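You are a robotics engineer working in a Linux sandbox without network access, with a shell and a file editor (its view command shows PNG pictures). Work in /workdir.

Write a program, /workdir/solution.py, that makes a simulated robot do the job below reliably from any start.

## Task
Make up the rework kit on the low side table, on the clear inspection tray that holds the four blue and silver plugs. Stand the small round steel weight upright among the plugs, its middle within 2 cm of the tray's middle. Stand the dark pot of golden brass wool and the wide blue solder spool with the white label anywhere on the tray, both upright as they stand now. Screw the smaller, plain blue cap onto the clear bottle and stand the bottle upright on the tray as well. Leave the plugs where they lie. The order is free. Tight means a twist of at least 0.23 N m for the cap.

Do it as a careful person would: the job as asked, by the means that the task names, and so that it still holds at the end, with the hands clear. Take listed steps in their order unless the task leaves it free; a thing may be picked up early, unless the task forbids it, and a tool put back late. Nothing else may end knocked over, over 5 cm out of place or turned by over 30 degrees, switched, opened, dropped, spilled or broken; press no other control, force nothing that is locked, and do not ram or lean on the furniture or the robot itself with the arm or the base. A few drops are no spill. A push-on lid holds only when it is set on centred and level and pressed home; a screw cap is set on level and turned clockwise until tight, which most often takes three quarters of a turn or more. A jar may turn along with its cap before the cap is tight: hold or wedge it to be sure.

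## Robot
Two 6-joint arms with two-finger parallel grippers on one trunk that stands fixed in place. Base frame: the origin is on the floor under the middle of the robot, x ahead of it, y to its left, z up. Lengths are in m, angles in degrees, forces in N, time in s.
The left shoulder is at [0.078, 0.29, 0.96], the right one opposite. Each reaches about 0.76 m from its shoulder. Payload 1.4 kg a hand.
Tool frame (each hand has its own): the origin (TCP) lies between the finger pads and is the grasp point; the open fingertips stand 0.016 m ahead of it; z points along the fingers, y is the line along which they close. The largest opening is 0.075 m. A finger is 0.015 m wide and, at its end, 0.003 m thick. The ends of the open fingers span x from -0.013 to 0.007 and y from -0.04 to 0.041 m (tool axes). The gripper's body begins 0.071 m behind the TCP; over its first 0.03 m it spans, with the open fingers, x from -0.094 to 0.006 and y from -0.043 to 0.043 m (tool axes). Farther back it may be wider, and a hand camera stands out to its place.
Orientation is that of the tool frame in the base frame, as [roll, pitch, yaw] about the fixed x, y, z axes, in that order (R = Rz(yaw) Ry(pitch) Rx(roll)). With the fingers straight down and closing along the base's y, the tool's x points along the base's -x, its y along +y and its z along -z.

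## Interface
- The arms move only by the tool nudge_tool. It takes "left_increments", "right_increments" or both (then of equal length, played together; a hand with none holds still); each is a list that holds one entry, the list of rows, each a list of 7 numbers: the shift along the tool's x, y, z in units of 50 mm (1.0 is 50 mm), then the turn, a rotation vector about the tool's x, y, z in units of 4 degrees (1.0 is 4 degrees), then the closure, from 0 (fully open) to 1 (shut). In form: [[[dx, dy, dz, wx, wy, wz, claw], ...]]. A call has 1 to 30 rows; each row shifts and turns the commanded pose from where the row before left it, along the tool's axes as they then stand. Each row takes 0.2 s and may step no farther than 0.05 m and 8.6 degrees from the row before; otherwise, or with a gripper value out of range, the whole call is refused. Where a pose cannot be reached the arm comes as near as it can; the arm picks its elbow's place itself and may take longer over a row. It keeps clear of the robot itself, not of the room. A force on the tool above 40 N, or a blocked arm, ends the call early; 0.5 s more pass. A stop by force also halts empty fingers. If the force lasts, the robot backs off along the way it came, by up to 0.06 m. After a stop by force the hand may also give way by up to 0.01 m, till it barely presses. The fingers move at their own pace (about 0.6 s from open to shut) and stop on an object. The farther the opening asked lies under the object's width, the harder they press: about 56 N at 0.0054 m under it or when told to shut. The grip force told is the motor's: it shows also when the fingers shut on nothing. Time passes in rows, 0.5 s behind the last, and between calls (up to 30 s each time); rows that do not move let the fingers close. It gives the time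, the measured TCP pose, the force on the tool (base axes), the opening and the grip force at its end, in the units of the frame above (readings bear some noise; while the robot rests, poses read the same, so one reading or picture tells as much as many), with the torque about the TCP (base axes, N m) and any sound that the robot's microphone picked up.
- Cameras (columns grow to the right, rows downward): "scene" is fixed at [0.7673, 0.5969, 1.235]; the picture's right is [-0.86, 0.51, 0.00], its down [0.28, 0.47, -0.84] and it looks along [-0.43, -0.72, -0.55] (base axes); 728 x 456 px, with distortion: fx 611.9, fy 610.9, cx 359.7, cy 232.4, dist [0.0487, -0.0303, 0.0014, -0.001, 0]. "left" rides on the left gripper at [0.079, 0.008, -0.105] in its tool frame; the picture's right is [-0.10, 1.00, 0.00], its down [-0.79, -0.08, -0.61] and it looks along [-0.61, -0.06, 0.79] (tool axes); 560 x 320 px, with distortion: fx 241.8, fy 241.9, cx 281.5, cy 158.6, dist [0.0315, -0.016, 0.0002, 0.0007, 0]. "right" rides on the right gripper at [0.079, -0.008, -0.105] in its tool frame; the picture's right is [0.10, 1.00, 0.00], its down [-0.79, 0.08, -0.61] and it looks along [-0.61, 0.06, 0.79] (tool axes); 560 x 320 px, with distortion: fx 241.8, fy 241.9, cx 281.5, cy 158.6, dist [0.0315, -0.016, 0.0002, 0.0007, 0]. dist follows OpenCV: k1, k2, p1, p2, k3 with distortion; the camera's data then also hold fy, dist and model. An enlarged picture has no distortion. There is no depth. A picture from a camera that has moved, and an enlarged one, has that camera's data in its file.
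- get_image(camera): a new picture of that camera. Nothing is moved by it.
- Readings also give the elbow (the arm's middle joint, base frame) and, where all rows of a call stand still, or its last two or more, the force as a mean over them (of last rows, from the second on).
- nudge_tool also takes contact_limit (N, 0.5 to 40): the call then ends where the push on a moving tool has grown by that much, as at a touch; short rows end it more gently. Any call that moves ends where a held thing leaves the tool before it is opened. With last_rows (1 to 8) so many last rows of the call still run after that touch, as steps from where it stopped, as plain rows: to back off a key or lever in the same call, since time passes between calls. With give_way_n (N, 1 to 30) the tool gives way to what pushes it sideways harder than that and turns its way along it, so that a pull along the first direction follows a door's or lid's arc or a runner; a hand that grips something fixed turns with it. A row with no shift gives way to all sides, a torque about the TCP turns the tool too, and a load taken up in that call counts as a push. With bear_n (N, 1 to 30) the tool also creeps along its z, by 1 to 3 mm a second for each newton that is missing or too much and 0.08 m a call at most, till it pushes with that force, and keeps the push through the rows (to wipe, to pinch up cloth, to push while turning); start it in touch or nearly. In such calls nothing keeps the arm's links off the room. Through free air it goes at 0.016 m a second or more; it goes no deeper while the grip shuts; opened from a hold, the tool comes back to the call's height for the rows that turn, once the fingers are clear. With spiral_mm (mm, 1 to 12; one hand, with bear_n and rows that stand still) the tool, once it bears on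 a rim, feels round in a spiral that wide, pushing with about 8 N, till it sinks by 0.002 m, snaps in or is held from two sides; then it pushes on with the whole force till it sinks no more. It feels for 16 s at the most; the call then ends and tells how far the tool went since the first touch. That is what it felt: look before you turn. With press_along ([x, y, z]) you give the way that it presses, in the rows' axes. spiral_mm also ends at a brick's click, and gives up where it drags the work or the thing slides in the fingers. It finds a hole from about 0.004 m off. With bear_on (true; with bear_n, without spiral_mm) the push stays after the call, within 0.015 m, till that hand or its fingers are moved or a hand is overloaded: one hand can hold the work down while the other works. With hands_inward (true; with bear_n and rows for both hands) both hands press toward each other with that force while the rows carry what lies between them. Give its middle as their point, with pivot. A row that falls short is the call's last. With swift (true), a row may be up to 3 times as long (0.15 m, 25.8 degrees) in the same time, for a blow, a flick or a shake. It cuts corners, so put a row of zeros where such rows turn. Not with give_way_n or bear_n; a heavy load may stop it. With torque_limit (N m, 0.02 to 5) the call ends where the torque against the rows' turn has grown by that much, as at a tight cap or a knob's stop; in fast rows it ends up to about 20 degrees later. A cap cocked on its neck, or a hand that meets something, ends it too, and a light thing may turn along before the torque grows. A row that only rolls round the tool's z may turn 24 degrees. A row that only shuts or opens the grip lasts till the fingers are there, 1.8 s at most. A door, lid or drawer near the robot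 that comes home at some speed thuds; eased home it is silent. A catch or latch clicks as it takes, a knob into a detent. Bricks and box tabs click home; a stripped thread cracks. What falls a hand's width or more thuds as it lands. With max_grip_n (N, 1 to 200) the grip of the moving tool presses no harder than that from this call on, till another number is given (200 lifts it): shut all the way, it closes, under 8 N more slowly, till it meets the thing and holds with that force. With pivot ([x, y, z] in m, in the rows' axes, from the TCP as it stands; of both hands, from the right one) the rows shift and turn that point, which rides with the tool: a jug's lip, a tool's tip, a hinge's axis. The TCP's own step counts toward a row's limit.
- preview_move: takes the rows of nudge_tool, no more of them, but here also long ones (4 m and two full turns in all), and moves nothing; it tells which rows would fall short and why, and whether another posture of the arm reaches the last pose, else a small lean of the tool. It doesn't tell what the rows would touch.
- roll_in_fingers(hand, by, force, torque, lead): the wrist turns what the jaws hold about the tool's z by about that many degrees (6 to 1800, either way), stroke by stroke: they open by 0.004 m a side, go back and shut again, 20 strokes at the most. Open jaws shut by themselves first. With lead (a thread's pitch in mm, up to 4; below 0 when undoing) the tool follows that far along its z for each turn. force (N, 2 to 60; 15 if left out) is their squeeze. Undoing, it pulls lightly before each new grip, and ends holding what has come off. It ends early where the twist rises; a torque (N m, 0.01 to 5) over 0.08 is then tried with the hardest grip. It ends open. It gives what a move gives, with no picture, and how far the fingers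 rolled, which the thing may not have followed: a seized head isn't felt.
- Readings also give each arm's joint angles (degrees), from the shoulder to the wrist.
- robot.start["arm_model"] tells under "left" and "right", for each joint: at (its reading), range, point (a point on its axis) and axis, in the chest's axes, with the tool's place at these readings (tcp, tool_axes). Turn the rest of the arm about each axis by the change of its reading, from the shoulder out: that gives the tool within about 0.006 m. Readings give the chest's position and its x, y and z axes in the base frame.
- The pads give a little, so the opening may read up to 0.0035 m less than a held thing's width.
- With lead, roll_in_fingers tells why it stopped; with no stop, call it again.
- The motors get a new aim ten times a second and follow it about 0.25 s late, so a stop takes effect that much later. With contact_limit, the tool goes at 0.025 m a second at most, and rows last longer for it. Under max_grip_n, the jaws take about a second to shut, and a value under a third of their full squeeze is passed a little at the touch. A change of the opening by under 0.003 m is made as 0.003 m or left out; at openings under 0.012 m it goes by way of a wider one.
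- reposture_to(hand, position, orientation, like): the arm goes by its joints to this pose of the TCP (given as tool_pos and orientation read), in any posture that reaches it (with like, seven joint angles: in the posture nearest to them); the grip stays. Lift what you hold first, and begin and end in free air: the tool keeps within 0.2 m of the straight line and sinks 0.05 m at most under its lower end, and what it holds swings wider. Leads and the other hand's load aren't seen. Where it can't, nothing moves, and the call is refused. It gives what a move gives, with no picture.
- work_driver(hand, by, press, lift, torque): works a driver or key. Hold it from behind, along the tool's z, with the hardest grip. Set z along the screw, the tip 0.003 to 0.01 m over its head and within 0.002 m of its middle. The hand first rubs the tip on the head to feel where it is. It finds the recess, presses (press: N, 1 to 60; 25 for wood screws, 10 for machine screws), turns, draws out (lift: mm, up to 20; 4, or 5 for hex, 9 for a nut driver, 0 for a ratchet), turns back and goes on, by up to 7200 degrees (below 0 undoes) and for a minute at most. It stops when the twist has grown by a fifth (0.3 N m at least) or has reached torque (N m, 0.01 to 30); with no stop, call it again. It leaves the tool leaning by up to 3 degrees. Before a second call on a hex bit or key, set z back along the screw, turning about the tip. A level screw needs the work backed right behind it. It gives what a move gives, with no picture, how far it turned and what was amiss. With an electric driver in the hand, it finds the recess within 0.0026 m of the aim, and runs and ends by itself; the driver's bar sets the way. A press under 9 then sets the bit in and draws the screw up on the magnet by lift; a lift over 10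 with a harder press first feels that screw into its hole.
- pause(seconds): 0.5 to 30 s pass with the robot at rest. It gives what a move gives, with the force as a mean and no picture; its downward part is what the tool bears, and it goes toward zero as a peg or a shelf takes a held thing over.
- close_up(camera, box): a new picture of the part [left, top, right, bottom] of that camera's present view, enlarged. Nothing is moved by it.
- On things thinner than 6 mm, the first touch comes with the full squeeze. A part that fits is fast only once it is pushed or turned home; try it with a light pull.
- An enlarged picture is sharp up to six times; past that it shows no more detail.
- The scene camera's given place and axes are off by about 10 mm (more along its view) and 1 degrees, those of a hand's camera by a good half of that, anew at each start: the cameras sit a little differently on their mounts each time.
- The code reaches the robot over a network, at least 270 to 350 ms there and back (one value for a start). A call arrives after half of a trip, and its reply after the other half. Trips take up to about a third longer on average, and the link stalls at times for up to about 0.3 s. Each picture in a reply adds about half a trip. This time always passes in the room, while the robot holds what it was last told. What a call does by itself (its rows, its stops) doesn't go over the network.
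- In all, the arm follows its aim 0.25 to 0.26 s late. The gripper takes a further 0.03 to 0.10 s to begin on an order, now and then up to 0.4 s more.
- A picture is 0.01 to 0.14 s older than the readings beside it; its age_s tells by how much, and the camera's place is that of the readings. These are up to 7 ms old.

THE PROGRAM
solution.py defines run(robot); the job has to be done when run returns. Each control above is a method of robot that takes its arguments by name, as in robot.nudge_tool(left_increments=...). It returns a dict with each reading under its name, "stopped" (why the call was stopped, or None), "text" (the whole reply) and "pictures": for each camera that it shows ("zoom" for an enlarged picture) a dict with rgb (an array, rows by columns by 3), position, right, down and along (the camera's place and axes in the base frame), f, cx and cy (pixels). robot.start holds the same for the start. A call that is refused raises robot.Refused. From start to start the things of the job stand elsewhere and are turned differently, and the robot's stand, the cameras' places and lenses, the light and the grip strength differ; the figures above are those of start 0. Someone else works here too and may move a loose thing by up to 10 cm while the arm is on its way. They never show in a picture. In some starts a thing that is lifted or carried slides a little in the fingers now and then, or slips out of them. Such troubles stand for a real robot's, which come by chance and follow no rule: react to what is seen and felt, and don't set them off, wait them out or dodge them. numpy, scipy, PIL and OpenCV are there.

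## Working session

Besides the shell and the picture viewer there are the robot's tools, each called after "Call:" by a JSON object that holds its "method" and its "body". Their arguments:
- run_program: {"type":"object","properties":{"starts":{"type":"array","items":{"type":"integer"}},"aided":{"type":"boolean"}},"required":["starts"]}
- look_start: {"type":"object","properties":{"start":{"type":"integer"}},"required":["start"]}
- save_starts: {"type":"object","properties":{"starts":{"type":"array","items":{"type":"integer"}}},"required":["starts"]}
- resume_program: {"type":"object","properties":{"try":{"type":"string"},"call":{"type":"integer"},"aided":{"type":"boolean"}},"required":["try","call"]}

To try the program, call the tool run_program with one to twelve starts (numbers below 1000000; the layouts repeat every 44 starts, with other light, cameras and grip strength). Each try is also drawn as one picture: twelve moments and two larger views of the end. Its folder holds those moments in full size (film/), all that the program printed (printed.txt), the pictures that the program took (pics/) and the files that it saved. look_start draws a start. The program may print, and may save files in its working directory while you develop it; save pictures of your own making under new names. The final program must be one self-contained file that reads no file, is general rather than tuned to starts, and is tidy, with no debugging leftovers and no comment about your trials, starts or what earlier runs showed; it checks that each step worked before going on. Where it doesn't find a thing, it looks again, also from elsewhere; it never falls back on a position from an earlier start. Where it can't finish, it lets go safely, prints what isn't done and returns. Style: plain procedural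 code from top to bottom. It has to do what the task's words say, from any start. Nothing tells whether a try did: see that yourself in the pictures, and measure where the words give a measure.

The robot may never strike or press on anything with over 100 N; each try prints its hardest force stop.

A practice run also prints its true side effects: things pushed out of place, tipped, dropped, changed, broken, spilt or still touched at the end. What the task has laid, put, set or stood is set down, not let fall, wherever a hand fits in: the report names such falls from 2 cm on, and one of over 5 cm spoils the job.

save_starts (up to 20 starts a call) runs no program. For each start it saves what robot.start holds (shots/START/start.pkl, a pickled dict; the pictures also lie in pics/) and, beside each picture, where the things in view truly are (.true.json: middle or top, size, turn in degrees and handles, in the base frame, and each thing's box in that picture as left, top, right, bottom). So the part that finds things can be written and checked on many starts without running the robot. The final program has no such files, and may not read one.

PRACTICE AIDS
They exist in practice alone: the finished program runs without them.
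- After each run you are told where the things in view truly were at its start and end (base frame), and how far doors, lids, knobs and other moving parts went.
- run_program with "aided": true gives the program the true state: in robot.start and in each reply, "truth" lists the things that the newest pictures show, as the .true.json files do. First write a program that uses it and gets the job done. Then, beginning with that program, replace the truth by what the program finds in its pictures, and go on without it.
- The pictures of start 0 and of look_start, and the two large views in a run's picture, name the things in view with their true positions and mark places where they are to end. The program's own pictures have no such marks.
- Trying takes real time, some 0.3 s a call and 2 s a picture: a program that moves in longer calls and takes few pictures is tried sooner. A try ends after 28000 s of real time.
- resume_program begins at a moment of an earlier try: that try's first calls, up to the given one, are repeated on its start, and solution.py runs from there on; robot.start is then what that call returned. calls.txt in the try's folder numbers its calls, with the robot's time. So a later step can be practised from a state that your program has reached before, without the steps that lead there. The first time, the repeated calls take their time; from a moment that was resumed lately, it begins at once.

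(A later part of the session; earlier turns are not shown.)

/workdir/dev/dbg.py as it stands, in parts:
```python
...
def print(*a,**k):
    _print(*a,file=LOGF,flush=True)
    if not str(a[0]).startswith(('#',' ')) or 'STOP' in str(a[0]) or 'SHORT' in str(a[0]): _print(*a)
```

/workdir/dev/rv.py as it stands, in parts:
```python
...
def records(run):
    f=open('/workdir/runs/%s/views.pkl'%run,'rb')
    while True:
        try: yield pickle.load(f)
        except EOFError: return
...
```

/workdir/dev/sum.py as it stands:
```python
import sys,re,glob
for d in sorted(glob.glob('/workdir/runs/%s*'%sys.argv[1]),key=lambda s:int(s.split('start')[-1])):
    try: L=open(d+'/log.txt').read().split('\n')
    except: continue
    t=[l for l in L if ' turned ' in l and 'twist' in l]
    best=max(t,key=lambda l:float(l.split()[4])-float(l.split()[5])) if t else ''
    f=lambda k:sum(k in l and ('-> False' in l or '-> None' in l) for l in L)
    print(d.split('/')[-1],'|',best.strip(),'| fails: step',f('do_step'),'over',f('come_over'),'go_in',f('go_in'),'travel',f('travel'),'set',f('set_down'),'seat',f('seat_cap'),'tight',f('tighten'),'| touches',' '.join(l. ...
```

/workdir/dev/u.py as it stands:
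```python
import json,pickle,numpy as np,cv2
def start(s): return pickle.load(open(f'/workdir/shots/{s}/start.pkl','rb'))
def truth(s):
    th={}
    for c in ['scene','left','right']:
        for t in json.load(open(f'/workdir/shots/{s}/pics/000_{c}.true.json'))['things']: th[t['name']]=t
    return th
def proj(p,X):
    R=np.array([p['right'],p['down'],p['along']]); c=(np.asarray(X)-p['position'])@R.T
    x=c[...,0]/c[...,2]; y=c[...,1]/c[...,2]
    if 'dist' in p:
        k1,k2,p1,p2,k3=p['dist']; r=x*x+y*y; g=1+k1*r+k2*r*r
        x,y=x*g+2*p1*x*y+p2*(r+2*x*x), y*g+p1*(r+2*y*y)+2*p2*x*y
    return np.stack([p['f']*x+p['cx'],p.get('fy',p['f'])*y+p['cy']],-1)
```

Call:
{"method": "run_program", "body": {"starts": [120,164,252,152,124,125,126,127,128,129,130,131], "aided": true}}

```text
start 120: the program ran to its end; ended at 536 s after 270 calls; force stops 0; side effects: none; picture: runs/043_start120/film.png
truly, at the start (base frame, m): test weight middle [0.445, -0.038, 0.682], turned -91.0 degrees; parts tray middle [0.66, -0.169, 0.668], turned 90.0 degrees; brass wool pot middle [0.467, -0.116, 0.678], turned 4.0 degrees; solder spool middle [0.494, -0.202, 0.68], turned -3.0 degrees; brine bottle middle [0.42, -0.297, 0.728], turned 9.0 degrees; cap middle [0.4, -0.169, 0.673], turned 90.0 degrees; data plug middle [0.605, -0.209, 0.674], turned 180.0 degrees; data plug middle [0.605, -0.129, 0.674], turned 180.0 degrees
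truly, at the end (base frame, m): test weight middle [0.664, -0.166, 0.692], turned -145.0 degrees; parts tray middle [0.66, -0.169, 0.668], turned 90.0 degrees; brass wool pot middle [0.614, -0.267, 0.682], turned -40.0 degrees; solder spool middle [0.612, -0.068, 0.684], turned 50.0 degrees; brine bottle middle [0.712, -0.074, 0.732], turned 16.0 degrees; data plug middle [0.605, -0.209, 0.674], turned -180.0 degrees; data plug middle [0.605, -0.129, 0.674], turned -180.0 degrees
truly, parts that move: inspection machine take-up spool turns from 0 (shut) to 360 (open) degrees: 0 at the start, 0 to 0 on the way, 0 at the end
The cap binds at over 0.5 N m after 437 degrees.
The kit is made up.

start 164: the program ran to its end; ended at 624 s after 312 calls; force stops 0; side effects: none; picture: runs/043_start164/film.png
truly, at the start (base frame, m): test weight middle [0.445, -0.038, 0.682], turned -91.0 degrees; parts tray middle [0.66, -0.169, 0.668], turned 90.0 degrees; brass wool pot middle [0.467, -0.116, 0.678], turned 4.0 degrees; solder spool middle [0.494, -0.202, 0.68], turned -3.0 degrees; brine bottle middle [0.42, -0.297, 0.728], turned 9.0 degrees; cap middle [0.4, -0.169, 0.673], turned 90.0 degrees; data plug middle [0.605, -0.209, 0.674], turned 180.0 degrees; data plug middle [0.605, -0.129, 0.674], turned 180.0 degrees
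truly, at the end (base frame, m): test weight middle [0.66, -0.164, 0.692], turned -146.0 degrees; parts tray middle [0.658, -0.167, 0.668], turned 89.0 degrees; brass wool pot middle [0.6, -0.245, 0.682], turned -41.0 degrees; solder spool middle [0.612, -0.066, 0.684], turned 55.0 degrees; brine bottle middle [0.715, -0.077, 0.732], turned 30.0 degrees; data plug middle [0.584, -0.189, 0.674], turned -156.0 degrees; data plug middle [0.603, -0.127, 0.674], turned 179.0 degrees
truly, parts that move: inspection machine take-up spool turns from 0 (shut) to 360 (open) degrees: 0 at the start, 0 to 0 on the way, 0 at the end
The spool has moved.
The pot is not seen where it was.
The cap binds at over 0.5 N m after 436 degrees.
The kit is made up.

start 252: the program ran to its end; ended at 546 s after 266 calls; force stops 0; side effects: none; picture: runs/043_start252/film.png
truly, at the start (base frame, m): test weight middle [0.445, -0.038, 0.682], turned -91.0 degrees; parts tray middle [0.66, -0.169, 0.668], turned 90.0 degrees; brass wool pot middle [0.467, -0.116, 0.678], turned 4.0 degrees; solder spool middle [0.494, -0.202, 0.68], turned -3.0 degrees; brine bottle middle [0.42, -0.297, 0.728], turned 9.0 degrees; cap middle [0.4, -0.169, 0.673], turned 90.0 degrees; data plug middle [0.605, -0.209, 0.674], turned 180.0 degrees; data plug middle [0.605, -0.129, 0.674], turned 180.0 degrees
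truly, at the end (base frame, m): test weight middle [0.662, -0.166, 0.692], turned -145.0 degrees; parts tray middle [0.66, -0.169, 0.668], turned 90.0 degrees; brass wool pot middle [0.695, -0.069, 0.682], turned 18.0 degrees; solder spool middle [0.616, -0.268, 0.684], turned 6.0 degrees; brine bottle middle [0.613, -0.072, 0.732], turned 32.0 degrees; data plug middle [0.605, -0.209, 0.674], turned -180.0 degrees; cap middle [0.613, -0.072, 0.792], turned 20.0 degrees; data plug middle [0.605, -0.129, 0.674], turned -180.0 degrees
truly, parts that move: inspection machine take-up spool turns from 0 (shut) to 360 (open) degrees: 0 at the start, 0 to 0 on the way, 0 at the end
The cap binds at over 0.5 N m after 438 degrees.
The kit is made up.

start 152: the program ran to its end; ended at 620 s after 308 calls; force stops 0; side effects: none; picture: runs/043_start152/film.png
truly, at the start (base frame, m): test weight middle [0.489, -0.018, 0.682], turned 66.0 degrees; parts tray middle [0.69, 0.023, 0.668], turned 124.0 degrees; brass wool pot middle [0.419, -0.082, 0.678], turned 53.0 degrees; solder spool middle [0.54, -0.134, 0.68], turned -114.0 degrees; brine bottle middle [0.519, -0.313, 0.728], turned -132.0 degrees; cap middle [0.485, -0.202, 0.673], turned 135.0 degrees; data plug middle [0.667, -0.041, 0.674], turned -146.0 degrees; data plug middle [0.622, 0.025, 0.674], turned -146.0 degrees; inspection machine take-up spool middle [0.544, 0.162, 1.175], turned to 0.0 degrees (shut 0.0, open 360.0)
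truly, at the end (base frame, m): test weight middle [0.691, 0.02, 0.692], turned 80.0 degrees; parts tray middle [0.69, 0.023, 0.668], turned 124.0 degrees; brass wool pot middle [0.677, 0.136, 0.682], turned 69.0 degrees; solder spool middle [0.705, -0.089, 0.684], turned -128.0 degrees; brine bottle middle [0.601, 0.071, 0.732], turned -103.0 degrees
truly, parts that move: inspection machine take-up spool turns from 0 (shut) to 360 (open) degrees: 0 at the start, 0 to 0 on the way, 0 at the end
The cap binds at over 0.5 N m after 435 degrees.
The kit is made up.

start 124: the program ran to its end; ended at 657 s after 339 calls; force stops 0; side effects: none; picture: runs/043_start124/film.png
truly, at the start (base frame, m): test weight middle [0.487, 0.198, 0.682], turned -37.0 degrees; parts tray middle [0.66, 0.13, 0.668], turned 90.0 degrees; brass wool pot middle [0.376, 0.244, 0.678], turned 49.0 degrees; solder spool middle [0.5, 0.105, 0.68], turned -180.0 degrees; brine bottle middle [0.489, -0.006, 0.728], turned 11.0 degrees; cap middle [0.4, 0.13, 0.673], turned 90.0 degrees; data plug middle [0.605, 0.17, 0.674], turned -180.0 degrees; data plug middle [0.605, 0.09, 0.674], turned -180.0 degrees
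truly, at the end (base frame, m): test weight middle [0.659, 0.131, 0.692], turned -81.0 degrees; parts tray middle [0.66, 0.13, 0.668], turned 90.0 degrees; brass wool pot middle [0.608, 0.23, 0.682], turned 97.0 degrees; solder spool middle [0.611, 0.031, 0.684], turned -157.0 degrees; brine bottle middle [0.715, 0.227, 0.732], turned 28.0 degrees
truly, parts that move: inspection machine take-up spool turns from 0 (shut) to 360 (open) degrees: 0 at the start, 0 to 0 on the way, 0 at the end
The cap binds at over 0.5 N m after 443 degrees.
The kit is made up.

start 125: the program ran to its end; ended at 945 s after 421 calls; force stops 0; side effects: none; picture: runs/043_start125/film.png
truly, at the start (base frame, m): test weight middle [0.529, 0.052, 0.682], turned 56.0 degrees; parts tray middle [0.674, -0.015, 0.668], turned 91.0 degrees; brass wool pot middle [0.466, 0.172, 0.678], turned 178.0 degrees; solder spool middle [0.448, -0.044, 0.68], turned -176.0 degrees; brine bottle middle [0.349, -0.099, 0.728], turned 136.0 degrees; cap middle [0.359, 0.02, 0.673], turned 90.0 degrees; data plug middle [0.618, 0.024, 0.674], turned -179.0 degrees; data plug middle [0.62, -0.056, 0.674], turned -179.0 degrees; data plug middle [0.728, 0.026, 0.674], turned -179.0 degrees
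truly, at the end (base frame, m): test weight middle [0.678, -0.019, 0.692], turned 65.0 degrees; parts tray middle [0.674, -0.015, 0.668], turned 91.0 degrees; brass wool pot middle [0.627, -0.114, 0.682], turned -158.0 degrees; solder spool middle [0.624, 0.084, 0.684], turned -161.0 degrees; brine bottle middle [0.73, 0.079, 0.732], turned 132.0 degrees
truly, parts that move: inspection machine take-up spool turns from 0 (shut) to 360 (open) degrees: 0 at the start, 0 to 0 on the way, 0 at the end
#21 STOP stopped in row 5 (right hand): the held thing left the tool; the commanded pose is now the measured one
The weight has slipped out of the right hand.
#326 SHORT left  row 1 (row 1: the arm would meet the robot's body; short by 0.007 m and 0.0 degrees)
The cap binds at over 0.5 N m after 470 degrees.
The kit is made up.

start 126: the program ran to its end; ended at 722 s after 358 calls; force stops 0; side effects: none; picture: runs/043_start126/film.png
truly, at the start (base frame, m): test weight middle [0.426, 0.088, 0.682], turned 20.0 degrees; parts tray middle [0.66, -0.075, 0.668], turned 90.0 degrees; brass wool pot middle [0.499, 0.03, 0.678], turned 122.0 degrees; solder spool middle [0.481, -0.083, 0.68], turned 82.0 degrees; brine bottle middle [0.484, -0.207, 0.728], turned 132.0 degrees; cap middle [0.4, -0.075, 0.673], turned 90.0 degrees; data plug middle [0.605, -0.115, 0.674], turned 180.0 degrees
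truly, at the end (base frame, m): test weight middle [0.659, -0.071, 0.692], turned -45.0 degrees; parts tray middle [0.66, -0.075, 0.668], turned 90.0 degrees; brass wool pot middle [0.612, 0.023, 0.682], turned 103.0 degrees; solder spool middle [0.702, 0.036, 0.684], turned 92.0 degrees; brine bottle middle [0.606, -0.177, 0.732], turned 139.0 degrees; cap middle [0.606, -0.177, 0.792], turned 23.0 degrees
truly, parts that move: inspection machine take-up spool turns from 0 (shut) to 360 (open) degrees: 0 at the start, 0 to 0 on the way, 0 at the end
#92 STOP stopped in row 1 (left hand): the held thing left the tool; the commanded pose is now the measured one
The spool has slipped out of the left hand.
The cap binds at over 0.5 N m after 433 degrees.
#311 STOP stopped in row 5 (left hand): the held thing left the tool; the commanded pose is now the measured one
The capped bottle has slipped out of the left hand.
The kit is made up.

start 127: the program ran to its end; ended at 648 s after 344 calls; force stops 0; side effects: none; picture: runs/043_start127/film.png
truly, at the start (base frame, m): test weight middle [0.472, 0.131, 0.682], turned -155.0 degrees; parts tray middle [0.687, -0.03, 0.668], turned 90.0 degrees; brass wool pot middle [0.525, 0.041, 0.678], turned -1.0 degrees; solder spool middle [0.528, -0.093, 0.68], turned 88.0 degrees; brine bottle middle [0.51, -0.179, 0.728], turned 174.0 degrees; cap middle [0.427, -0.03, 0.673], turned 90.0 degrees
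truly, at the end (base frame, m): test weight middle [0.69, -0.029, 0.692], turned 158.0 degrees; parts tray middle [0.687, -0.03, 0.668], turned 90.0 degrees; brass wool pot middle [0.637, 0.068, 0.682], turned -25.0 degrees; solder spool middle [0.643, -0.127, 0.684], turned 128.0 degrees; brine bottle middle [0.741, 0.068, 0.732], turned 166.0 degrees
truly, parts that move: inspection machine take-up spool turns from 0 (shut) to 360 (open) degrees: 0 at the start, 0 to 0 on the way, 0 at the end
The cap binds at over 0.5 N m after 436 degrees.
The kit is made up.

start 128: the program ran to its end; ended at 533 s after 269 calls; force stops 0; side effects: none; picture: runs/043_start128/film.png
truly, at the start (base frame, m): test weight middle [0.406, 0.187, 0.682], turned 86.0 degrees; parts tray middle [0.61, 0.03, 0.668], turned 90.0 degrees; brass wool pot middle [0.451, 0.083, 0.678], turned 94.0 degrees; solder spool middle [0.45, 0.005, 0.68], turned -180.0 degrees; brine bottle middle [0.4, -0.081, 0.728], turned 2.0 degrees; cap middle [0.35, 0.03, 0.673], turned 90.0 degrees; inspection machine take-up spool middle [0.649, 0.08, 1.175], turned to 0.0 degrees (shut 0.0, open 360.0); data plug middle [0.555, 0.07, 0.674], turned -180.0 degrees; data plug middle [0.555, -0.01, 0.674], turned -180.0 degrees
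truly, at the end (base frame, m): test weight middle [0.611, 0.027, 0.692], turned 61.0 degrees; parts tray middle [0.61, 0.03, 0.668], turned 90.0 degrees; brass wool pot middle [0.664, 0.128, 0.682], turned 109.0 degrees; solder spool middle [0.56, -0.068, 0.684], turned -137.0 degrees; brine bottle middle [0.566, 0.139, 0.732], turned 32.0 degrees; cap middle [0.566, 0.139, 0.792], turned 32.0 degrees; data plug middle [0.555, -0.01, 0.674], turned -180.0 degrees
truly, parts that move: inspection machine take-up spool turns from 0 (shut) to 360 (open) degrees: 0 at the start, 0 to 0 on the way, 0 at the end
The cap binds at over 0.5 N m after 431 degrees.
The kit is made up.

start 129: the program ran to its end; ended at 870 s after 446 calls; force stops 0; side effects: none; picture: runs/043_start129/film.png
truly, at the start (base frame, m): test weight middle [0.51, 0.056, 0.682], turned 57.0 degrees; parts tray middle [0.658, -0.08, 0.668], turned 90.0 degrees; brass wool pot middle [0.395, 0.015, 0.678], turned -7.0 degrees; solder spool middle [0.5, -0.052, 0.68], turned -8.0 degrees; brine bottle middle [0.433, -0.222, 0.728], turned -124.0 degrees; cap middle [0.398, -0.08, 0.673], turned 90.0 degrees; data plug middle [0.603, -0.12, 0.674], turned -180.0 degrees; data plug middle [0.603, -0.04, 0.674], turned -180.0 degrees; inspection machine take-up spool middle [0.599, 0.03, 1.175], turned to 0.0 degrees (shut 0.0, open 360.0); data plug middle [0.713, -0.12, 0.674], turned -180.0 degrees
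truly, at the end (base frame, m): test weight middle [0.662, -0.08, 0.692], turned 99.0 degrees; parts tray middle [0.658, -0.08, 0.668], turned 90.0 degrees; brass wool pot middle [0.612, -0.18, 0.682], turned -62.0 degrees; solder spool middle [0.61, 0.02, 0.684], turned -28.0 degrees; brine bottle middle [0.712, 0.018, 0.732], turned -101.0 degrees
truly, parts that move: inspection machine take-up spool turns from 0 (shut) to 360 (open) degrees: 0 at the start, 0 to 0 on the way, 0 at the end
The bottle has moved.
The cap binds at over 0.5 N m after 436 degrees.
The kit is made up.

start 130: the program ran to its end; ended at 582 s after 323 calls; force stops 0; side effects: none; picture: runs/043_start130/film.png
truly, at the start (base frame, m): test weight middle [0.425, 0.158, 0.682], turned 100.0 degrees; parts tray middle [0.642, -0.017, 0.668], turned 102.0 degrees; brass wool pot middle [0.329, 0.084, 0.678], turned 155.0 degrees; solder spool middle [0.435, -0.079, 0.68], turned -108.0 degrees; brine bottle middle [0.321, -0.136, 0.728], turned -115.0 degrees; cap middle [0.35, -0.009, 0.673], turned 90.0 degrees; data plug middle [0.597, -0.068, 0.674], turned -168.0 degrees; data plug middle [0.58, 0.01, 0.674], turned -168.0 degrees; inspection machine take-up spool middle [0.649, -0.02, 1.175], turned to 0.0 degrees (shut 0.0, open 360.0); data plug middle [0.704, -0.044, 0.674], turned -168.0 degrees; data plug middle [0.687, 0.034, 0.674], turned -168.0 degrees
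truly, at the end (base frame, m): test weight middle [0.641, -0.019, 0.692], turned 94.0 degrees; parts tray middle [0.642, -0.017, 0.668], turned 102.0 degrees; brass wool pot middle [0.672, 0.095, 0.682], turned 173.0 degrees; solder spool middle [0.573, 0.071, 0.684], turned -57.0 degrees; brine bottle middle [0.618, -0.127, 0.732], turned -63.0 degrees
truly, parts that move: inspection machine take-up spool turns from 0 (shut) to 360 (open) degrees: 0 at the start, 0 to 0 on the way, 0 at the end
The cap binds at over 0.5 N m after 436 degrees.
#316 SHORT left  row 1 (row 1: the arm can't take that pose from this posture; short by 0.0 m and 5.0 degrees)
The kit is made up.

start 131: the program ran to its end; ended at 548 s after 268 calls; force stops 0; side effects: none; picture: runs/043_start131/film.png
truly, at the start (base frame, m): test weight middle [0.371, 0.106, 0.682], turned -106.0 degrees; parts tray middle [0.624, 0.02, 0.668], turned 90.0 degrees; brass wool pot middle [0.391, 0.177, 0.678], turned -105.0 degrees; solder spool middle [0.452, -0.007, 0.68], turned -165.0 degrees; brine bottle middle [0.389, -0.105, 0.728], turned -73.0 degrees; cap middle [0.364, 0.02, 0.673], turned 90.0 degrees; data plug middle [0.569, -0.02, 0.674], turned 180.0 degrees
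truly, at the end (base frame, m): test weight middle [0.626, 0.021, 0.692], turned -114.0 degrees; parts tray middle [0.624, 0.02, 0.668], turned 90.0 degrees; brass wool pot middle [0.679, 0.118, 0.682], turned -167.0 degrees; solder spool middle [0.577, -0.08, 0.684], turned -163.0 degrees; brine bottle middle [0.574, 0.117, 0.732], turned -47.0 degrees; cap middle [0.574, 0.117, 0.792], turned 30.0 degrees
The cap binds at over 0.5 N m after 437 degrees.
The kit is made up.
```

```bash
cd /workdir && python dev/sum.py 043; cut -c1-230 runs/043_start164/log.txt | head -90
```

```text
043_start120 | #216   turned 434 twist 0.92 -0.75 False | fails: step 0 over 0 go_in 0 travel 0 set 0 seat 0 tight 0 | touches -0.6 -0.5 0.8 -7.7 -1.3 | short 0 stop 0
043_start124 | #294   turned 441 twist 0.91 -0.71 False | fails: step 0 over 0 go_in 0 travel 0 set 0 seat 0 tight 0 | touches -3.7 1.8 0.7 1.4 -4.3 0.1 | short 0 stop 0
043_start125 | #299   turned 415 twist 1.54 -1.64 False | fails: step 3 over 0 go_in 1 travel 0 set 0 seat 0 tight 2 | touches 2.1 -0.2 0.9 0.5 -5.6 -1.1 | short 1 stop 1
043_start126 | #283   turned 431 twist 0.95 -0.77 False | fails: step 2 over 0 go_in 0 travel 2 set 2 seat 0 tight 0 | touches -0.8 -1.2 -1.4 -5.6 1.9 | short 0 stop 2
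043_start127 | #293   turned 434 twist 1.00 -0.81 False | fails: step 0 over 0 go_in 0 travel 0 set 0 seat 0 tight 0 | touches -2.6 0.5 0.4 4.6 -4.8 -0.4 | short 0 stop 0
043_start128 | #223   turned 429 twist 1.10 -0.94 False | fails: step 0 over 0 go_in 0 travel 0 set 0 seat 0 tight 0 | touches 0.0 -0.1 0.1 -4.6 -1.3 | short 0 stop 0
043_start129 | #396   turned 433 twist 0.99 -0.78 False | fails: step 1 over 1 go_in 0 travel 0 set 0 seat 0 tight 0 | touches -1.2 1.2 -0.3 0.7 0.8 1.2 1.0 1.3 -4.7 -6.1 | short 0 stop 0
043_start130 | #272   turned 434 twist 0.97 -0.79 False | fails: step 0 over 0 go_in 0 travel 0 set 0 seat 0 tight 0 | touches -1.2 -2.4 7.1 1.5 -5.0 -4.6 | short 1 stop 0
043_start131 | #222   turned 434 twist 1.06 -0.83 False | fails: step 0 over 0 go_in 0 travel 0 set 0 seat 0 tight 0 | touches -0.9 -0.1 0.7 -5.7 -2.2 | short 0 stop 0
043_start152 | #259   turned 432 twist 1.10 -0.84 False | fails: step 0 over 0 go_in 0 travel 0 set 0 seat 0 tight 0 | touches -0.5 -0.8 -0.8 -0.3 -5.3 2.5 | short 0 stop 0
043_start164 | #265   turned 434 twist 1.01 -0.83 False | fails: step 1 over 1 go_in 0 travel 0 set 0 seat 0 tight 1 | touches -0.8 9.6 10.9 11.8 0.7 -4.4 1.6 | short 0 stop 0
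043_start252 | #219   turned 435 twist 1.04 -0.86 False | fails: step 0 over 0 go_in 0 travel 0 set 0 seat 0 tight 0 | touches -1.0 -0.9 -0.3 -4.7 -1.1 | short 0 stop 0
#0 search tray 1 views reach 0.30 -> 0.47 [ 668. -166.  660.] lean 0 0s
#0 search spool 1 views reach 0.36 -> 0.30 [ 499. -197.  660.] lean 0 1s
#0 search pot 1 views reach 0.36 -> 0.37 [ 472. -107.  660.] lean 0 1s
#0 search cap 1 views reach 0.36 -> 0.37 [ 406. -161.  660.] lean 0 1s
#4-4 search_machine() -> 1.25 [ 683.2   33.5 1175. ] 7s 
#4-5 travel(left [224. 343. 910. -60.  28.]) -> True 0s 
#5-6 travel(right [ 270. -300.  910.   30.   28.]) -> True 0s 
#9-9 search_machine() -> 2.17 [ 683.6   33.8 1175. ] 10s 
#9 search bottle 5 views reach 0.36 -> 1.45 [ 411.7 -293.5  660. ] lean 0 3s
#9 search weight 5 views reach 0.36 -> 1.09 [435.7 -35.5 660. ] lean 0 3s
#9-9 find_lost() -> True 0s 
#0-9 survey() -> None 29s cap[-8  3  0] spo[-8  4  0] pot[-9  3  1] wei[-9  3  0] bot[-8  4  0] tra[-10   4   0]
#9-9 plan_carry(weight) -> right [436. -36. 682.  35.  56.] None 0s 
#10-11 travel(right [409. -55. 734.  35.  56.]) -> True 1s 
#11-14 review() -> True s:bpstw l:cptw r:ptw 1s cap[-9  3  0] spo[-9  3  0] pot[-9  3  1] wei[-9  3  0] bot[-9  4  0] tra[-11   4   0]
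#9-14 come_over(right weight [436. -36. 682.  35.  56.]) -> [22.  0.] 1s 
#14-19 go_in(right weight [ 0.  0. 23. 35. 56.]) -> True 0s 
#9-21 take_up(right weight [436. -36. 682.  35.  56.]) -> True 2s 
#21-22 travel(right [ 649. -166.  732.  -20.   55.]) -> True 1s 
#22-25 review() -> True s:bcpst l:bcpstw r:tw 1s cap[-8  3  0] spo[-9  4  0] pot[-9  3  1] wei[-7  1 -1] bot[-8  4  0] tra[-10   4   0]
#25-25 find_lost() -> True 0s 
#36 touch -0.8 7.6 weight est [5.1 2.3 9.2] true [ 2.  3. 11.] F [1.3, 1.4, -0.8]
#21-38 set_down(right weight tray) -> True 3s 
#9-38 do_step(weight) -> True 5s 
#38-39 travel(right [ 270. -300.  910.   40.   28.]) -> True 0s 
#43 search weight 3 views reach 0.12 -> 0.60 [ 652.9 -161.7  670. ] lean 0 0s
#40-43 review() -> True s:bcpstw l:bcpstw r:bcpstw 1s cap[-8  3  0] spo[-8  3  0] pot[-8  3  1] wei[-9  4  0] bot[-8  3  0] tra[-10   3   0]
#43-43 find_lost() -> True 0s 
#43-43 plan_carry(pot) -> right [ 458. -114.  683.  -17.   51.] None 1s 
#44-45 travel(right [ 429. -105.  735.  -17.   51.]) -> True 0s 
#48 search weight 3 views reach 0.12 -> 0.55 [ 652.5 -161.8  670. ] lean 0 0s
#45-48 review() -> True s:bpstw l:bcptw r:bcpst 1s cap[-8  3  0] spo[-9  3  0] pot[-8  2  1] wei[-9  4  0] bot[-8  3  0] tra[-10   3   0]
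#43-48 come_over(right pot [ 458. -114.  683.  -17.   51.]) -> [22.  0.] 1s 
#48-54 go_in(right pot [  0.   0.  23. -17.  51.]) -> True 0s 
#43-56 take_up(right pot [ 458. -114.  683.  -17.   51.]) -> True 2s 
#56-57 travel(right [ 598. -263.  716.  -61.   50.]) -> True 1s 
#60 search weight 3 views reach 0.12 -> 0.68 [ 652.8 -161.6  670. ] lean 0 0s
#57-60 review() -> True s:bcstw l:bcstw r:tw 1s cap[-8  3  0] spo[-8  3  0] pot[-7  2 -1] wei[-9  4  0] bot[-8  3  0] tra[-10   4   0]
#60-60 find_lost() -> True 0s 
#60-61 travel(right [ 598. -263.  716.  -61.   50.]) -> True 1s 
#61-64 review() -> True s:bcstw l:bcstw r:tw 1s cap[-8  3  0] spo[-8  3  0] pot[-7  2 -1] wei[-9  5  0] bot[-8  3  0] tra[-10   4   0]
#64-64 find_lost() -> True 0s 
#73 touch 9.6 14.8 pot est [-41.2 -97.6  13.8] true [-49.  -85.    7.5] F [-5.9, -4.0, 5.7]
#74-77 review() -> True s:bcstw l:bcstw r:ptw 1s cap[-8  3  0] spo[-9  3  0] pot[-1 -9  8] wei[-9  5  0] bot[-8  3  0] tra[-10   4   0]
#84 touch 10.9 14.0 pot est [-43.2 -96.9  15.1] true [-53.  -81.    7.5] F [1.2, 1.9, 3.0]
#85-88 review() -> True s:bcstw l:bcstw r:ptw 1s cap[-8  3  0] spo[-9  3  0] pot[  3 -14  10] wei[-9  5  0] bot[-8  3  0] tra[-10   4   0]
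#95 touch 11.8 14.6 pot est [-44.2 -96.6  16. ] true [-57.  -78.    7.5] F [-3.4, -1.4, 3.7]
#56-97 set_down(right pot tray) -> True 9s 
#43-97 do_step(pot) -> True 14s 
#97-99 travel(right [ 270. -300.  910.   36.   28.]) -> True 1s 
#102 search spool 3 views reach 0.12 -> 1.20 [ 470.6 -187.   660. ] lean 0 0s
The spool has moved.
#102 search pot 3 views reach 0.12 -> 0.41 [ 593.2 -244.1  664. ] lean 0 0s
#99-102 review() -> False s:bctw l:bcptw r:bctw 1s cap[-8  3  0] spo[-8  2  0] pot[  2 -14  -1] wei[-7  2  0] bot[-8  3  0] tra[-8  2  0]
#102-102 find_lost() -> True 0s 
#102-102 plan_carry(spool) -> right [ 470. -186.  692.  -27.   40.] None 1s 
#103-104 travel(right [ 447. -175.  748.  -27.   40.]) -> True 1s 
#107 search pot 3 views reach 0.12 -> 0.77 [ 590.2 -243.9  664. ] lean 0 0s
#104-107 review() -> True s:cstw l:bcpstw r:bcstw 1s cap[-8  3  0] spo[-8  2  0] pot[  2 -14  -1] wei[-7  2  0] bot[-8  3  0] tra[-8  2  0]
#102-107 come_over(right spool [ 470. -186.  692.  -27.   40.]) -> [26.  0.] 1s 
#107-111 go_in(right spool [  0.   0.  32. -27.  40.]) -> True 1s 
#102-113 take_up(right spool [ 470. -186.  692.  -27.   40.]) -> True 2s 
#113-114 travel(right [599. -67. 738.  23.  39.]) -> True 2s 
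#117 search pot 3 views reach 0.12 -> 0.26 [ 598.9 -252.7  664. ] lean 0 0s
#117 search weight 3 views reach 0.12 -> 0.43 [ 652.6 -161.6  670. ] lean 0 0s
#114-117 review() -> True s:bcst l:bcpst r:stw 1s cap[-8  3  0] spo[-8  2  0] pot[  2 -14  -1] wei[-7  2  0] bot[-8  3  0] tra[-8  2  0]
#117-117 find_lost() -> True 0s 
#128 touch 0.7 8.7 spool est [-44.9  99.5   4.7] true [-46. 101.   4.] F [-1.1, -0.8, 0.5]
#113-130 set_down(right spool tray) -> True 4s 
#102-130 do_step(spool) -> True 8s 
#130-132 travel(right [ 224. -344.  910.   28.   10.]) -> True 1s 
#135 search pot 3 views reach 0.12 -> 0.57 [ 589.8 -243.8  664. ] lean 0 0s
#132-135 review() -> True s:bcstw l:bcpstw r:bcstw 1s cap[-8  2  0] spo[-9  2  0] pot[  2 -14  -1] wei[-7  2  0] bot[-8  3  0] tra[-8  2  0]
#135-135 find_lost() -> True 0s 
#135-135 plan_carry(cap) -> right [ 391. -167.  681.   21.    0.] None 0s 
#136-137 travel(right [ 391. -167.  734.   21.    0.]) -> True 1s 
#140 search pot 3 views reach 0.12 -> 0.69 [ 589.6 -243.7  664. ] lean 0 0s
#137-140 review() -> True s:bcstw l:bcpstw r:bc 1s cap[-8  2  0] spo[-9  2  0] pot[  2 -14  -1] wei[-8  2  0] bot[-8  3  0] tra[-8  2  0]
#135-140 come_over(right cap [ 391. -167.  681.   21.    0.]) -> [23.  0.] 1s 
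#140-144 go_in(right cap [ 0.  0. 21. 21.  0.]) -> True 0s 
#135-146 take_up(right cap [ 391. -167.  681.   21.    0.]) -> True 2s 
#146-147 travel(right [ 412. -295.  858.    0.   -1.]) -> True 1s 
#150 search pot 3 views reach 0.12 -> 0.56 [ 592.5 -243.7  664. ] lean 0 0s
#150 search weight 3 views reach 0.12 -> 0.51 [ 649.2 -158.9  670. ] lean 0 0s
#147-150 review() -> True s:bcstw l:bcpstw r:bcst 1s cap[-8  2 -1] spo[-9  2  0] pot[  1 -14  -1] wei[-8  2  0] bot[-9  3  0] tra[-8  2  0]
#150-150 find_lost() -> True 0s 
#162 touch -4.4 0.0 cap est [  7.9   1.2 121.1] true [  1.   0. 123.] F [0.4, -0.2, 2.3]
#146-164 seat_cap(right) -> True 3s 
#135-164 do_step(cap) -> True 6s 
#164-165 travel(right [ 270. -300.  910.   44.   28.]) -> True 0s 
```

View /workdir/runs/043_start164/film.png

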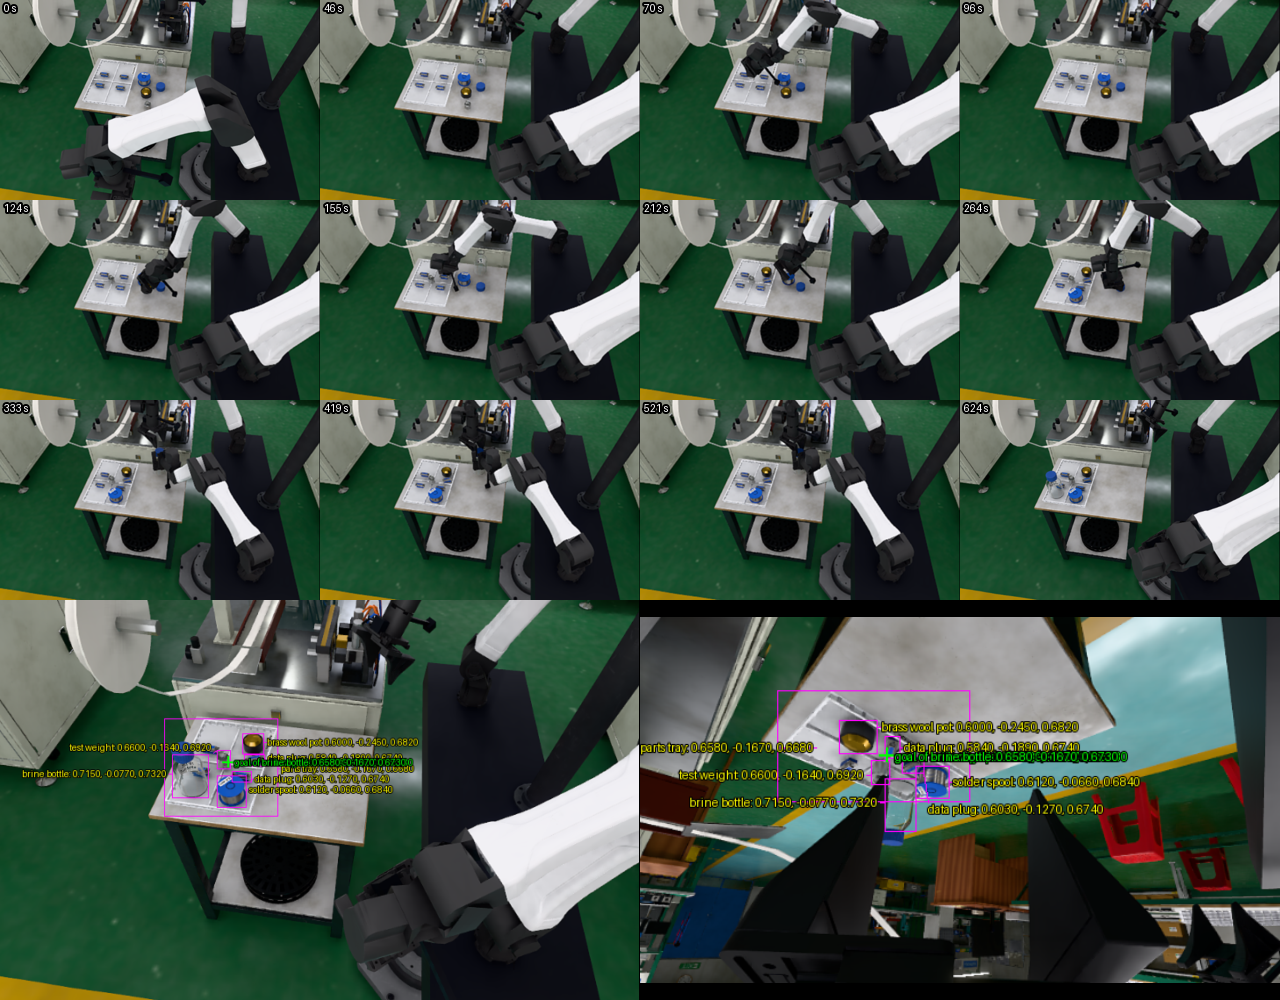

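```bash
cd /workdir && cat dev/rv.py; awk '$1>=50 && $1<=107' runs/043_start164/scores.txt | cut -c1-140
```

```text
from load import *
def records(run):
    f=open('/workdir/runs/%s/views.pkl'%run,'rb')
    while True:
        try: yield pickle.load(f)
        except EOFError: return
def view_of(rec,after=False):
    job.clear(); job.update(pickle.loads(rec['job']),reading=rec['reading'])
    if after: job['state']=rec['after']
    p=dict(rec['pic']); p['rgb']=cv2.imdecode(p['rgb'],1); v=make_view(rec['camera'],p); return v
if __name__=='__main__':
    ims=[]; want=list(map(int,sys.argv[2:]))
    for rec in records(sys.argv[1]):
        if rec['n'] in want:
            v=view_of(rec,True); cover_robot(v); im=draw(v,[n for n in THINGS if n in job['known']]); im=cv2.resize(im,(560,320)); cv2.putText(im,'%d %s'%(rec['n'],rec['camera']),(5,20),0,.6,(255,255,0),2); ims.append(im)
    sheet(ims,2)
50 right +cap:0.87/0.6 +spo:0.83/0.6 +pot:0.85/1.0 -wei:0.21/0.7 -bot:0.18/0.2 +tra:0.50/0.4
53 right +cap:0.88/0.6 +spo:0.61/0.5 +pot:0.58/1.0 -wei:0.00/0.0 -bot:0.12/0.1 -tra:0.23/0.2
58 scene +cap:0.90/1.0 +spo:0.91/0.8 -pot:0.36/0.2 +wei:0.51/1.0 +bot:0.62/1.0 +tra:0.88/0.8
59 left +cap:0.86/1.0 +spo:0.85/1.0 -pot:0.44/0.5 +wei:0.47/1.0 +bot:0.55/1.0 +tra:0.86/0.6
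60 right -cap:0.00/0.0 -spo:0.15/0.1 -pot:0.43/0.6 +wei:0.32/0.5 -bot:0.00/0.0 +tra:0.48/0.4
62 scene +cap:0.90/1.0 +spo:0.91/0.9 -pot:0.32/0.2 +wei:0.51/1.0 +bot:0.62/1.0 +tra:0.87/0.8
63 left +cap:0.87/1.0 +spo:0.84/1.0 -pot:0.44/0.5 +wei:0.45/1.0 +bot:0.58/1.0 +tra:0.84/0.6
64 right -cap:0.00/0.0 -spo:0.13/0.1 -pot:0.42/0.6 +wei:0.31/0.4 -bot:0.00/0.0 +tra:0.46/0.4
66 right -cap:0.00/0.0 -spo:0.12/0.1 +pot:0.52/0.6 +wei:0.26/0.3 -bot:0.00/0.0 +tra:0.48/0.4
68 right -cap:0.00/0.0 -spo:0.13/0.1 +pot:0.66/0.6 -wei:0.34/0.6 -bot:0.00/0.0 +tra:0.45/0.3
75 scene +cap:0.90/1.0 +spo:0.90/0.9 -pot:0.00/0.0 +wei:0.53/1.0 +bot:0.62/1.0 +tra:0.89/0.7
76 left +cap:0.86/1.0 +spo:0.83/1.0 -pot:0.18/0.3 +wei:0.47/1.0 +bot:0.51/1.0 +tra:0.75/0.5
77 right -cap:0.00/0.0 -spo:0.22/0.2 +pot:0.55/0.6 +wei:0.46/0.5 -bot:0.00/0.0 +tra:0.52/0.4
79 right -cap:0.00/0.0 -spo:0.18/0.1 +pot:0.60/0.7 -wei:0.32/0.6 -bot:0.00/0.0 +tra:0.30/0.3
86 scene +cap:0.90/1.0 +spo:0.90/0.9 -pot:0.00/0.0 +wei:0.53/1.0 +bot:0.62/1.0 +tra:0.89/0.7
87 left +cap:0.87/1.0 +spo:0.83/1.0 -pot:0.20/0.3 +wei:0.46/1.0 +bot:0.57/1.0 +tra:0.79/0.6
88 right -cap:0.00/0.0 -spo:0.26/0.2 +pot:0.55/0.7 +wei:0.56/0.6 -bot:0.00/0.0 +tra:0.53/0.4
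90 right -cap:0.00/0.0 -spo:0.17/0.1 +pot:0.68/0.7 -wei:0.17/0.8 -bot:0.00/0.0 +tra:0.41/0.4
100 scene +cap:0.90/1.0 -spo:0.14/1.0 -pot:0.33/1.0 +wei:0.55/1.0 +bot:0.68/1.0 +tra:0.79/1.0
101 left +cap:0.90/1.0 -spo:0.31/1.0 +pot:0.66/1.0 +wei:0.49/1.0 +bot:0.60/1.0 +tra:0.72/0.7
102 right +cap:0.88/1.0 -spo:0.31/0.7 -pot:0.17/0.4 +wei:0.30/0.5 +bot:0.60/1.0 +tra:0.82/0.7
105 scene +cap:0.88/1.0 +spo:0.90/0.8 -pot:0.49/1.0 +wei:0.55/1.0 -bot:0.05/0.1 +tra:0.81/0.9
106 left +cap:0.89/1.0 +spo:0.84/1.0 +pot:0.65/1.0 +wei:0.49/1.0 +bot:0.49/0.5 +tra:0.74/0.7
107 right +cap:0.42/0.3 +spo:0.89/0.9 -pot:0.73/0.8 +wei:0.22/0.4 +bot:0.55/0.8 +tra:0.61/0.8
```

```bash
cd /workdir/dev && export OMP_NUM_THREADS=1 OPENBLAS_NUM_THREADS=1 && python rv.py 043_start164 53 58 59 60 66 68 77 90
```

```text
(no output)
```

View /tmp/a.png

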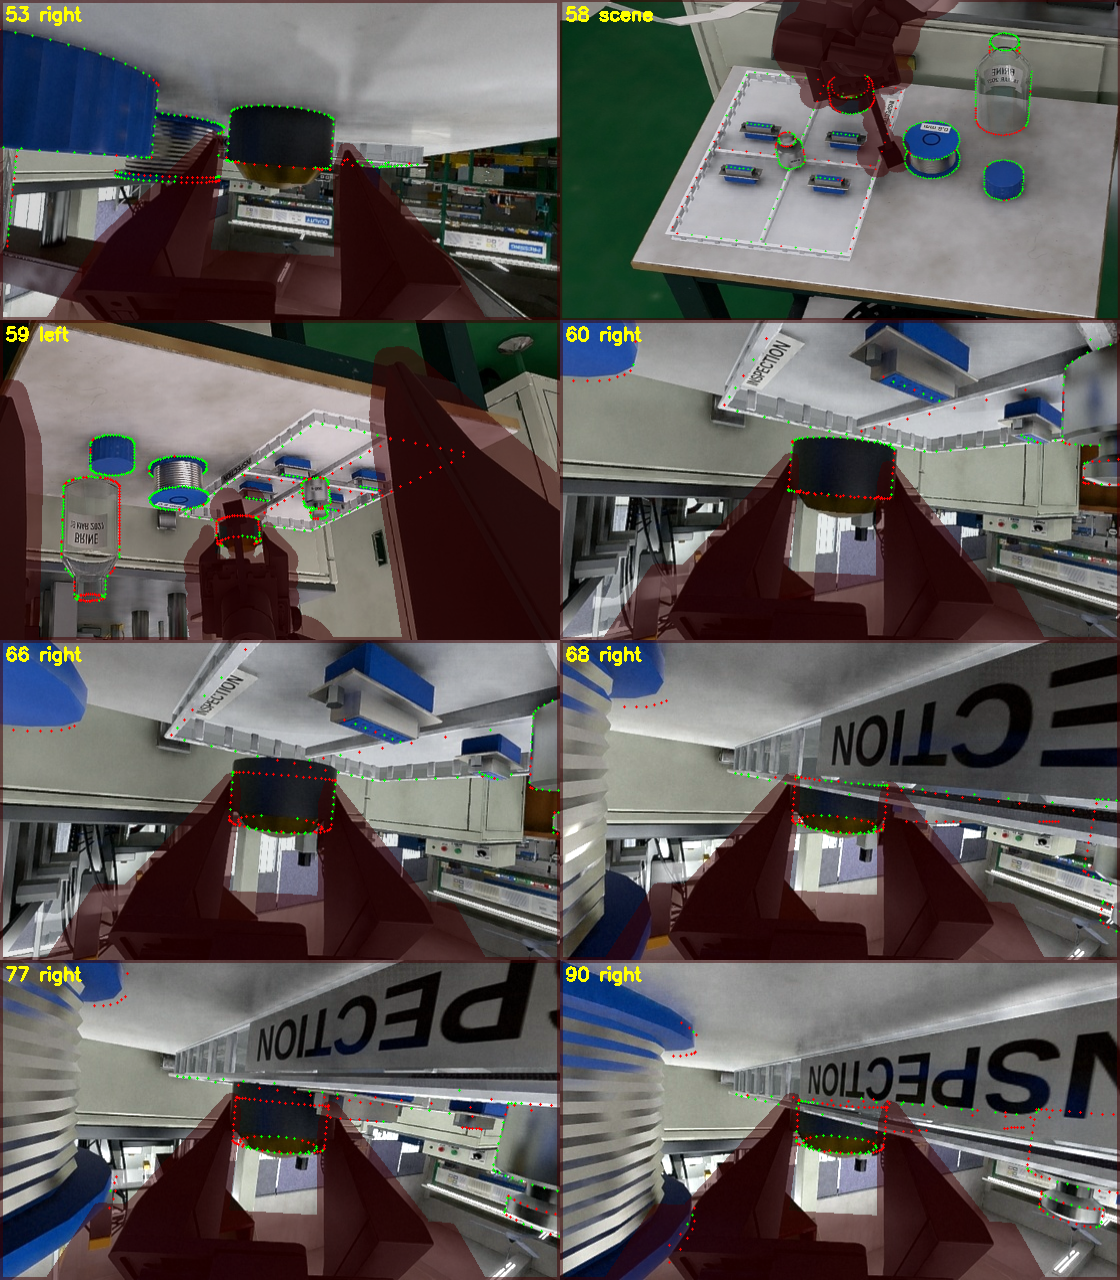

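```bash
cd /workdir/dev && cat load.py && ls ../runs | sed 's/_start.*//' | uniq -c | tail -22 && du -sh ../runs && df -h /workdir | tail -1
```

```text
import glob,types,sys,pickle,json,numpy as np,cv2,time
np.set_printoptions(linewidth=200,suppress=True,precision=2)
src=''.join(open(f).read() for f in sorted(glob.glob('/workdir/src/[a-z]_*.py')))
open('/tmp/all.py','w').write(src)
exec(compile(src,'/tmp/all.py','exec'))
from u import start,truth
NM={'test weight':'weight','brass wool pot':'pot','solder spool':'spool','brine bottle':'bottle','cap':'cap','parts tray':'tray'}
_mv=make_view
def make_view(camera,picture):
    v=_mv(camera,picture); rgb=picture['rgb']
    if 'dist' in picture:
        f=picture['f']; rgb=cv2.undistort(rgb,np.array([[f,0,picture['cx']],[0,picture['fy'],picture['cy']],[0,0,1]]),np.array(picture['dist'],float),None,np.array([[f,0,picture['cx']],[0,f,picture['cy']],[0,0,1]]))
    v['colour']=rgb*(170/max(np.percentile(rgb.mean(2),90),60)); return v
def tw(tr):
    tr=tr.values() if isinstance(tr,dict) else tr
    return {NM[t['name']]:(np.array(t['centre'][:2]+[t['foot_top_z'][0]]),t['yaw']) for t in tr if t['name'] in NM}
def fresh(reading):
    job.clear(); job.update(reading=reading,vacated=[],doubted=[],tight=False,turned=0.0,lean={h:np.zeros(6) for h in HANDS},claw=dict.fromkeys(HANDS,0.0)); job['failed grips']={}; job['tried holds']=[]; job['random']=np.random.default_rng(0); reset_estimate()
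def draw(view,names,k=1):
    im=np.clip(view['colour'],0,255).astype(np.uint8); im[view['covered']>0]//=2; im[view['covered']>0,0]+=30
    im=cv2.resize(im,None,fx=k,fy=k,interpolation=cv2.INTER_CUBIC)
    if not names: return im
    rows,pixels,normals,scale,depth,slopes,owner=predict(view,names)
    if not len(rows): return im
    off,ok=edge_offsets(view,rows,pixels,normals,scale,2)
    for q,o,g in zip(pixels,off,ok): cv2.circle(im,np.round((q+.5)*k-.5).astype(int).tolist(),1,(0,255,0) if abs(o)<1.2 and g else (255,0,0),-1)
    return im
def sheet(ims,cols,path='/tmp/a.png',k=1):
    h=max(i.shape[0] for i in ims); w=max(i.shape[1] for i in ims); W=np.zeros((h*((len(ims)+cols-1)//cols),w*cols,3),np.uint8)
    for j,i in enumerate(ims): W[j//cols*h:j//cols*h+i.shape[0],j%cols*w:j%cols*w+i.shape[1]]=i
    cv2.imwrite(path,cv2.resize(W,None,fx=k,fy=k,interpolation=cv2.INTER_AREA)[:,:,::-1])
      1 019
      1 020
      1 021
      2 022
     12 023
      1 024
      1 025
     12 026
      2 027
      4 028
      1 029
     12 030
      1 031
      1 032
     12 033
     12 034
      6 035
     12 036
      6 037
     12 038
     12 039
     12 043
6.0G	../runs
/dev/vda        252G  8.3G   73G  11% /
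```

```bash
cd /workdir/dev && cat > h1.py <<'E'
# collect views with a held thing
from rv import *
import os
out=[]
for run in sorted(os.listdir('../runs')):
    if run[:3] not in('030','033','034','035','038','039','043') or not os.path.exists('../runs/%s/views.pkl'%run): continue
    try:
        for rec in records(run):
            j=pickle.loads(rec['job'])
            if j['held'] and rec['truth']:
                rec['run']=run; rec['held']=dict(j['held']); out.append(rec)
    except Exception as e: print(run,e)
print(len(out)); pickle.dump(out,open('/tmp/held.pkl','wb'))
r=out[0]; print(r['truth'])
E
export OMP_NUM_THREADS=1 OPENBLAS_NUM_THREADS=1; time python h1.py
```

```text
2335
{'weight': {'name': 'test weight', 'centre': [0.652, -0.11, 0.729], 'size': [0.032, 0.032, 0.044], 'yaw': -160.0, 'tilt': 2, 'foot_top_z': [0.706, 0.751], 'n': 29}, 'tray': {'name': 'parts tray', 'centre': [0.66, -0.116, 0.668], 'size': [0.302, 0.212, 0.016], 'yaw': 90.0, 'tilt': 0, 'foot_top_z': [0.66, 0.676], 'n': 29}, 'pot': {'name': 'brass wool pot', 'centre': [0.407, -0.041, 0.678], 'size': [0.056, 0.056, 0.037], 'yaw': 52.0, 'tilt': 0, 'foot_top_z': [0.66, 0.697], 'n': 29}, 'spool': {'name': 'solder spool', 'centre': [0.5, -0.141, 0.68], 'size': [0.068, 0.068, 0.04], 'yaw': 180.0, 'tilt': 0, 'foot_top_z': [0.66, 0.7], 'n': 29}, 'bottle': {'name': 'brine bottle', 'centre': [0.393, -0.2, 0.728], 'size': [0.07, 0.07, 0.136], 'yaw': -60.0, 'tilt': 0, 'foot_top_z': [0.66, 0.796], 'n': 29}, 'cap': {'name': 'cap', 'centre': [0.4, -0.116, 0.673], 'size': [0.047, 0.047, 0.026], 'yaw': 90.0, 'tilt': 0, 'foot_top_z': [0.66, 0.686], 'n': 29}}
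real	0m3.588s
user	0m2.065s
sys	0m1.313s
```

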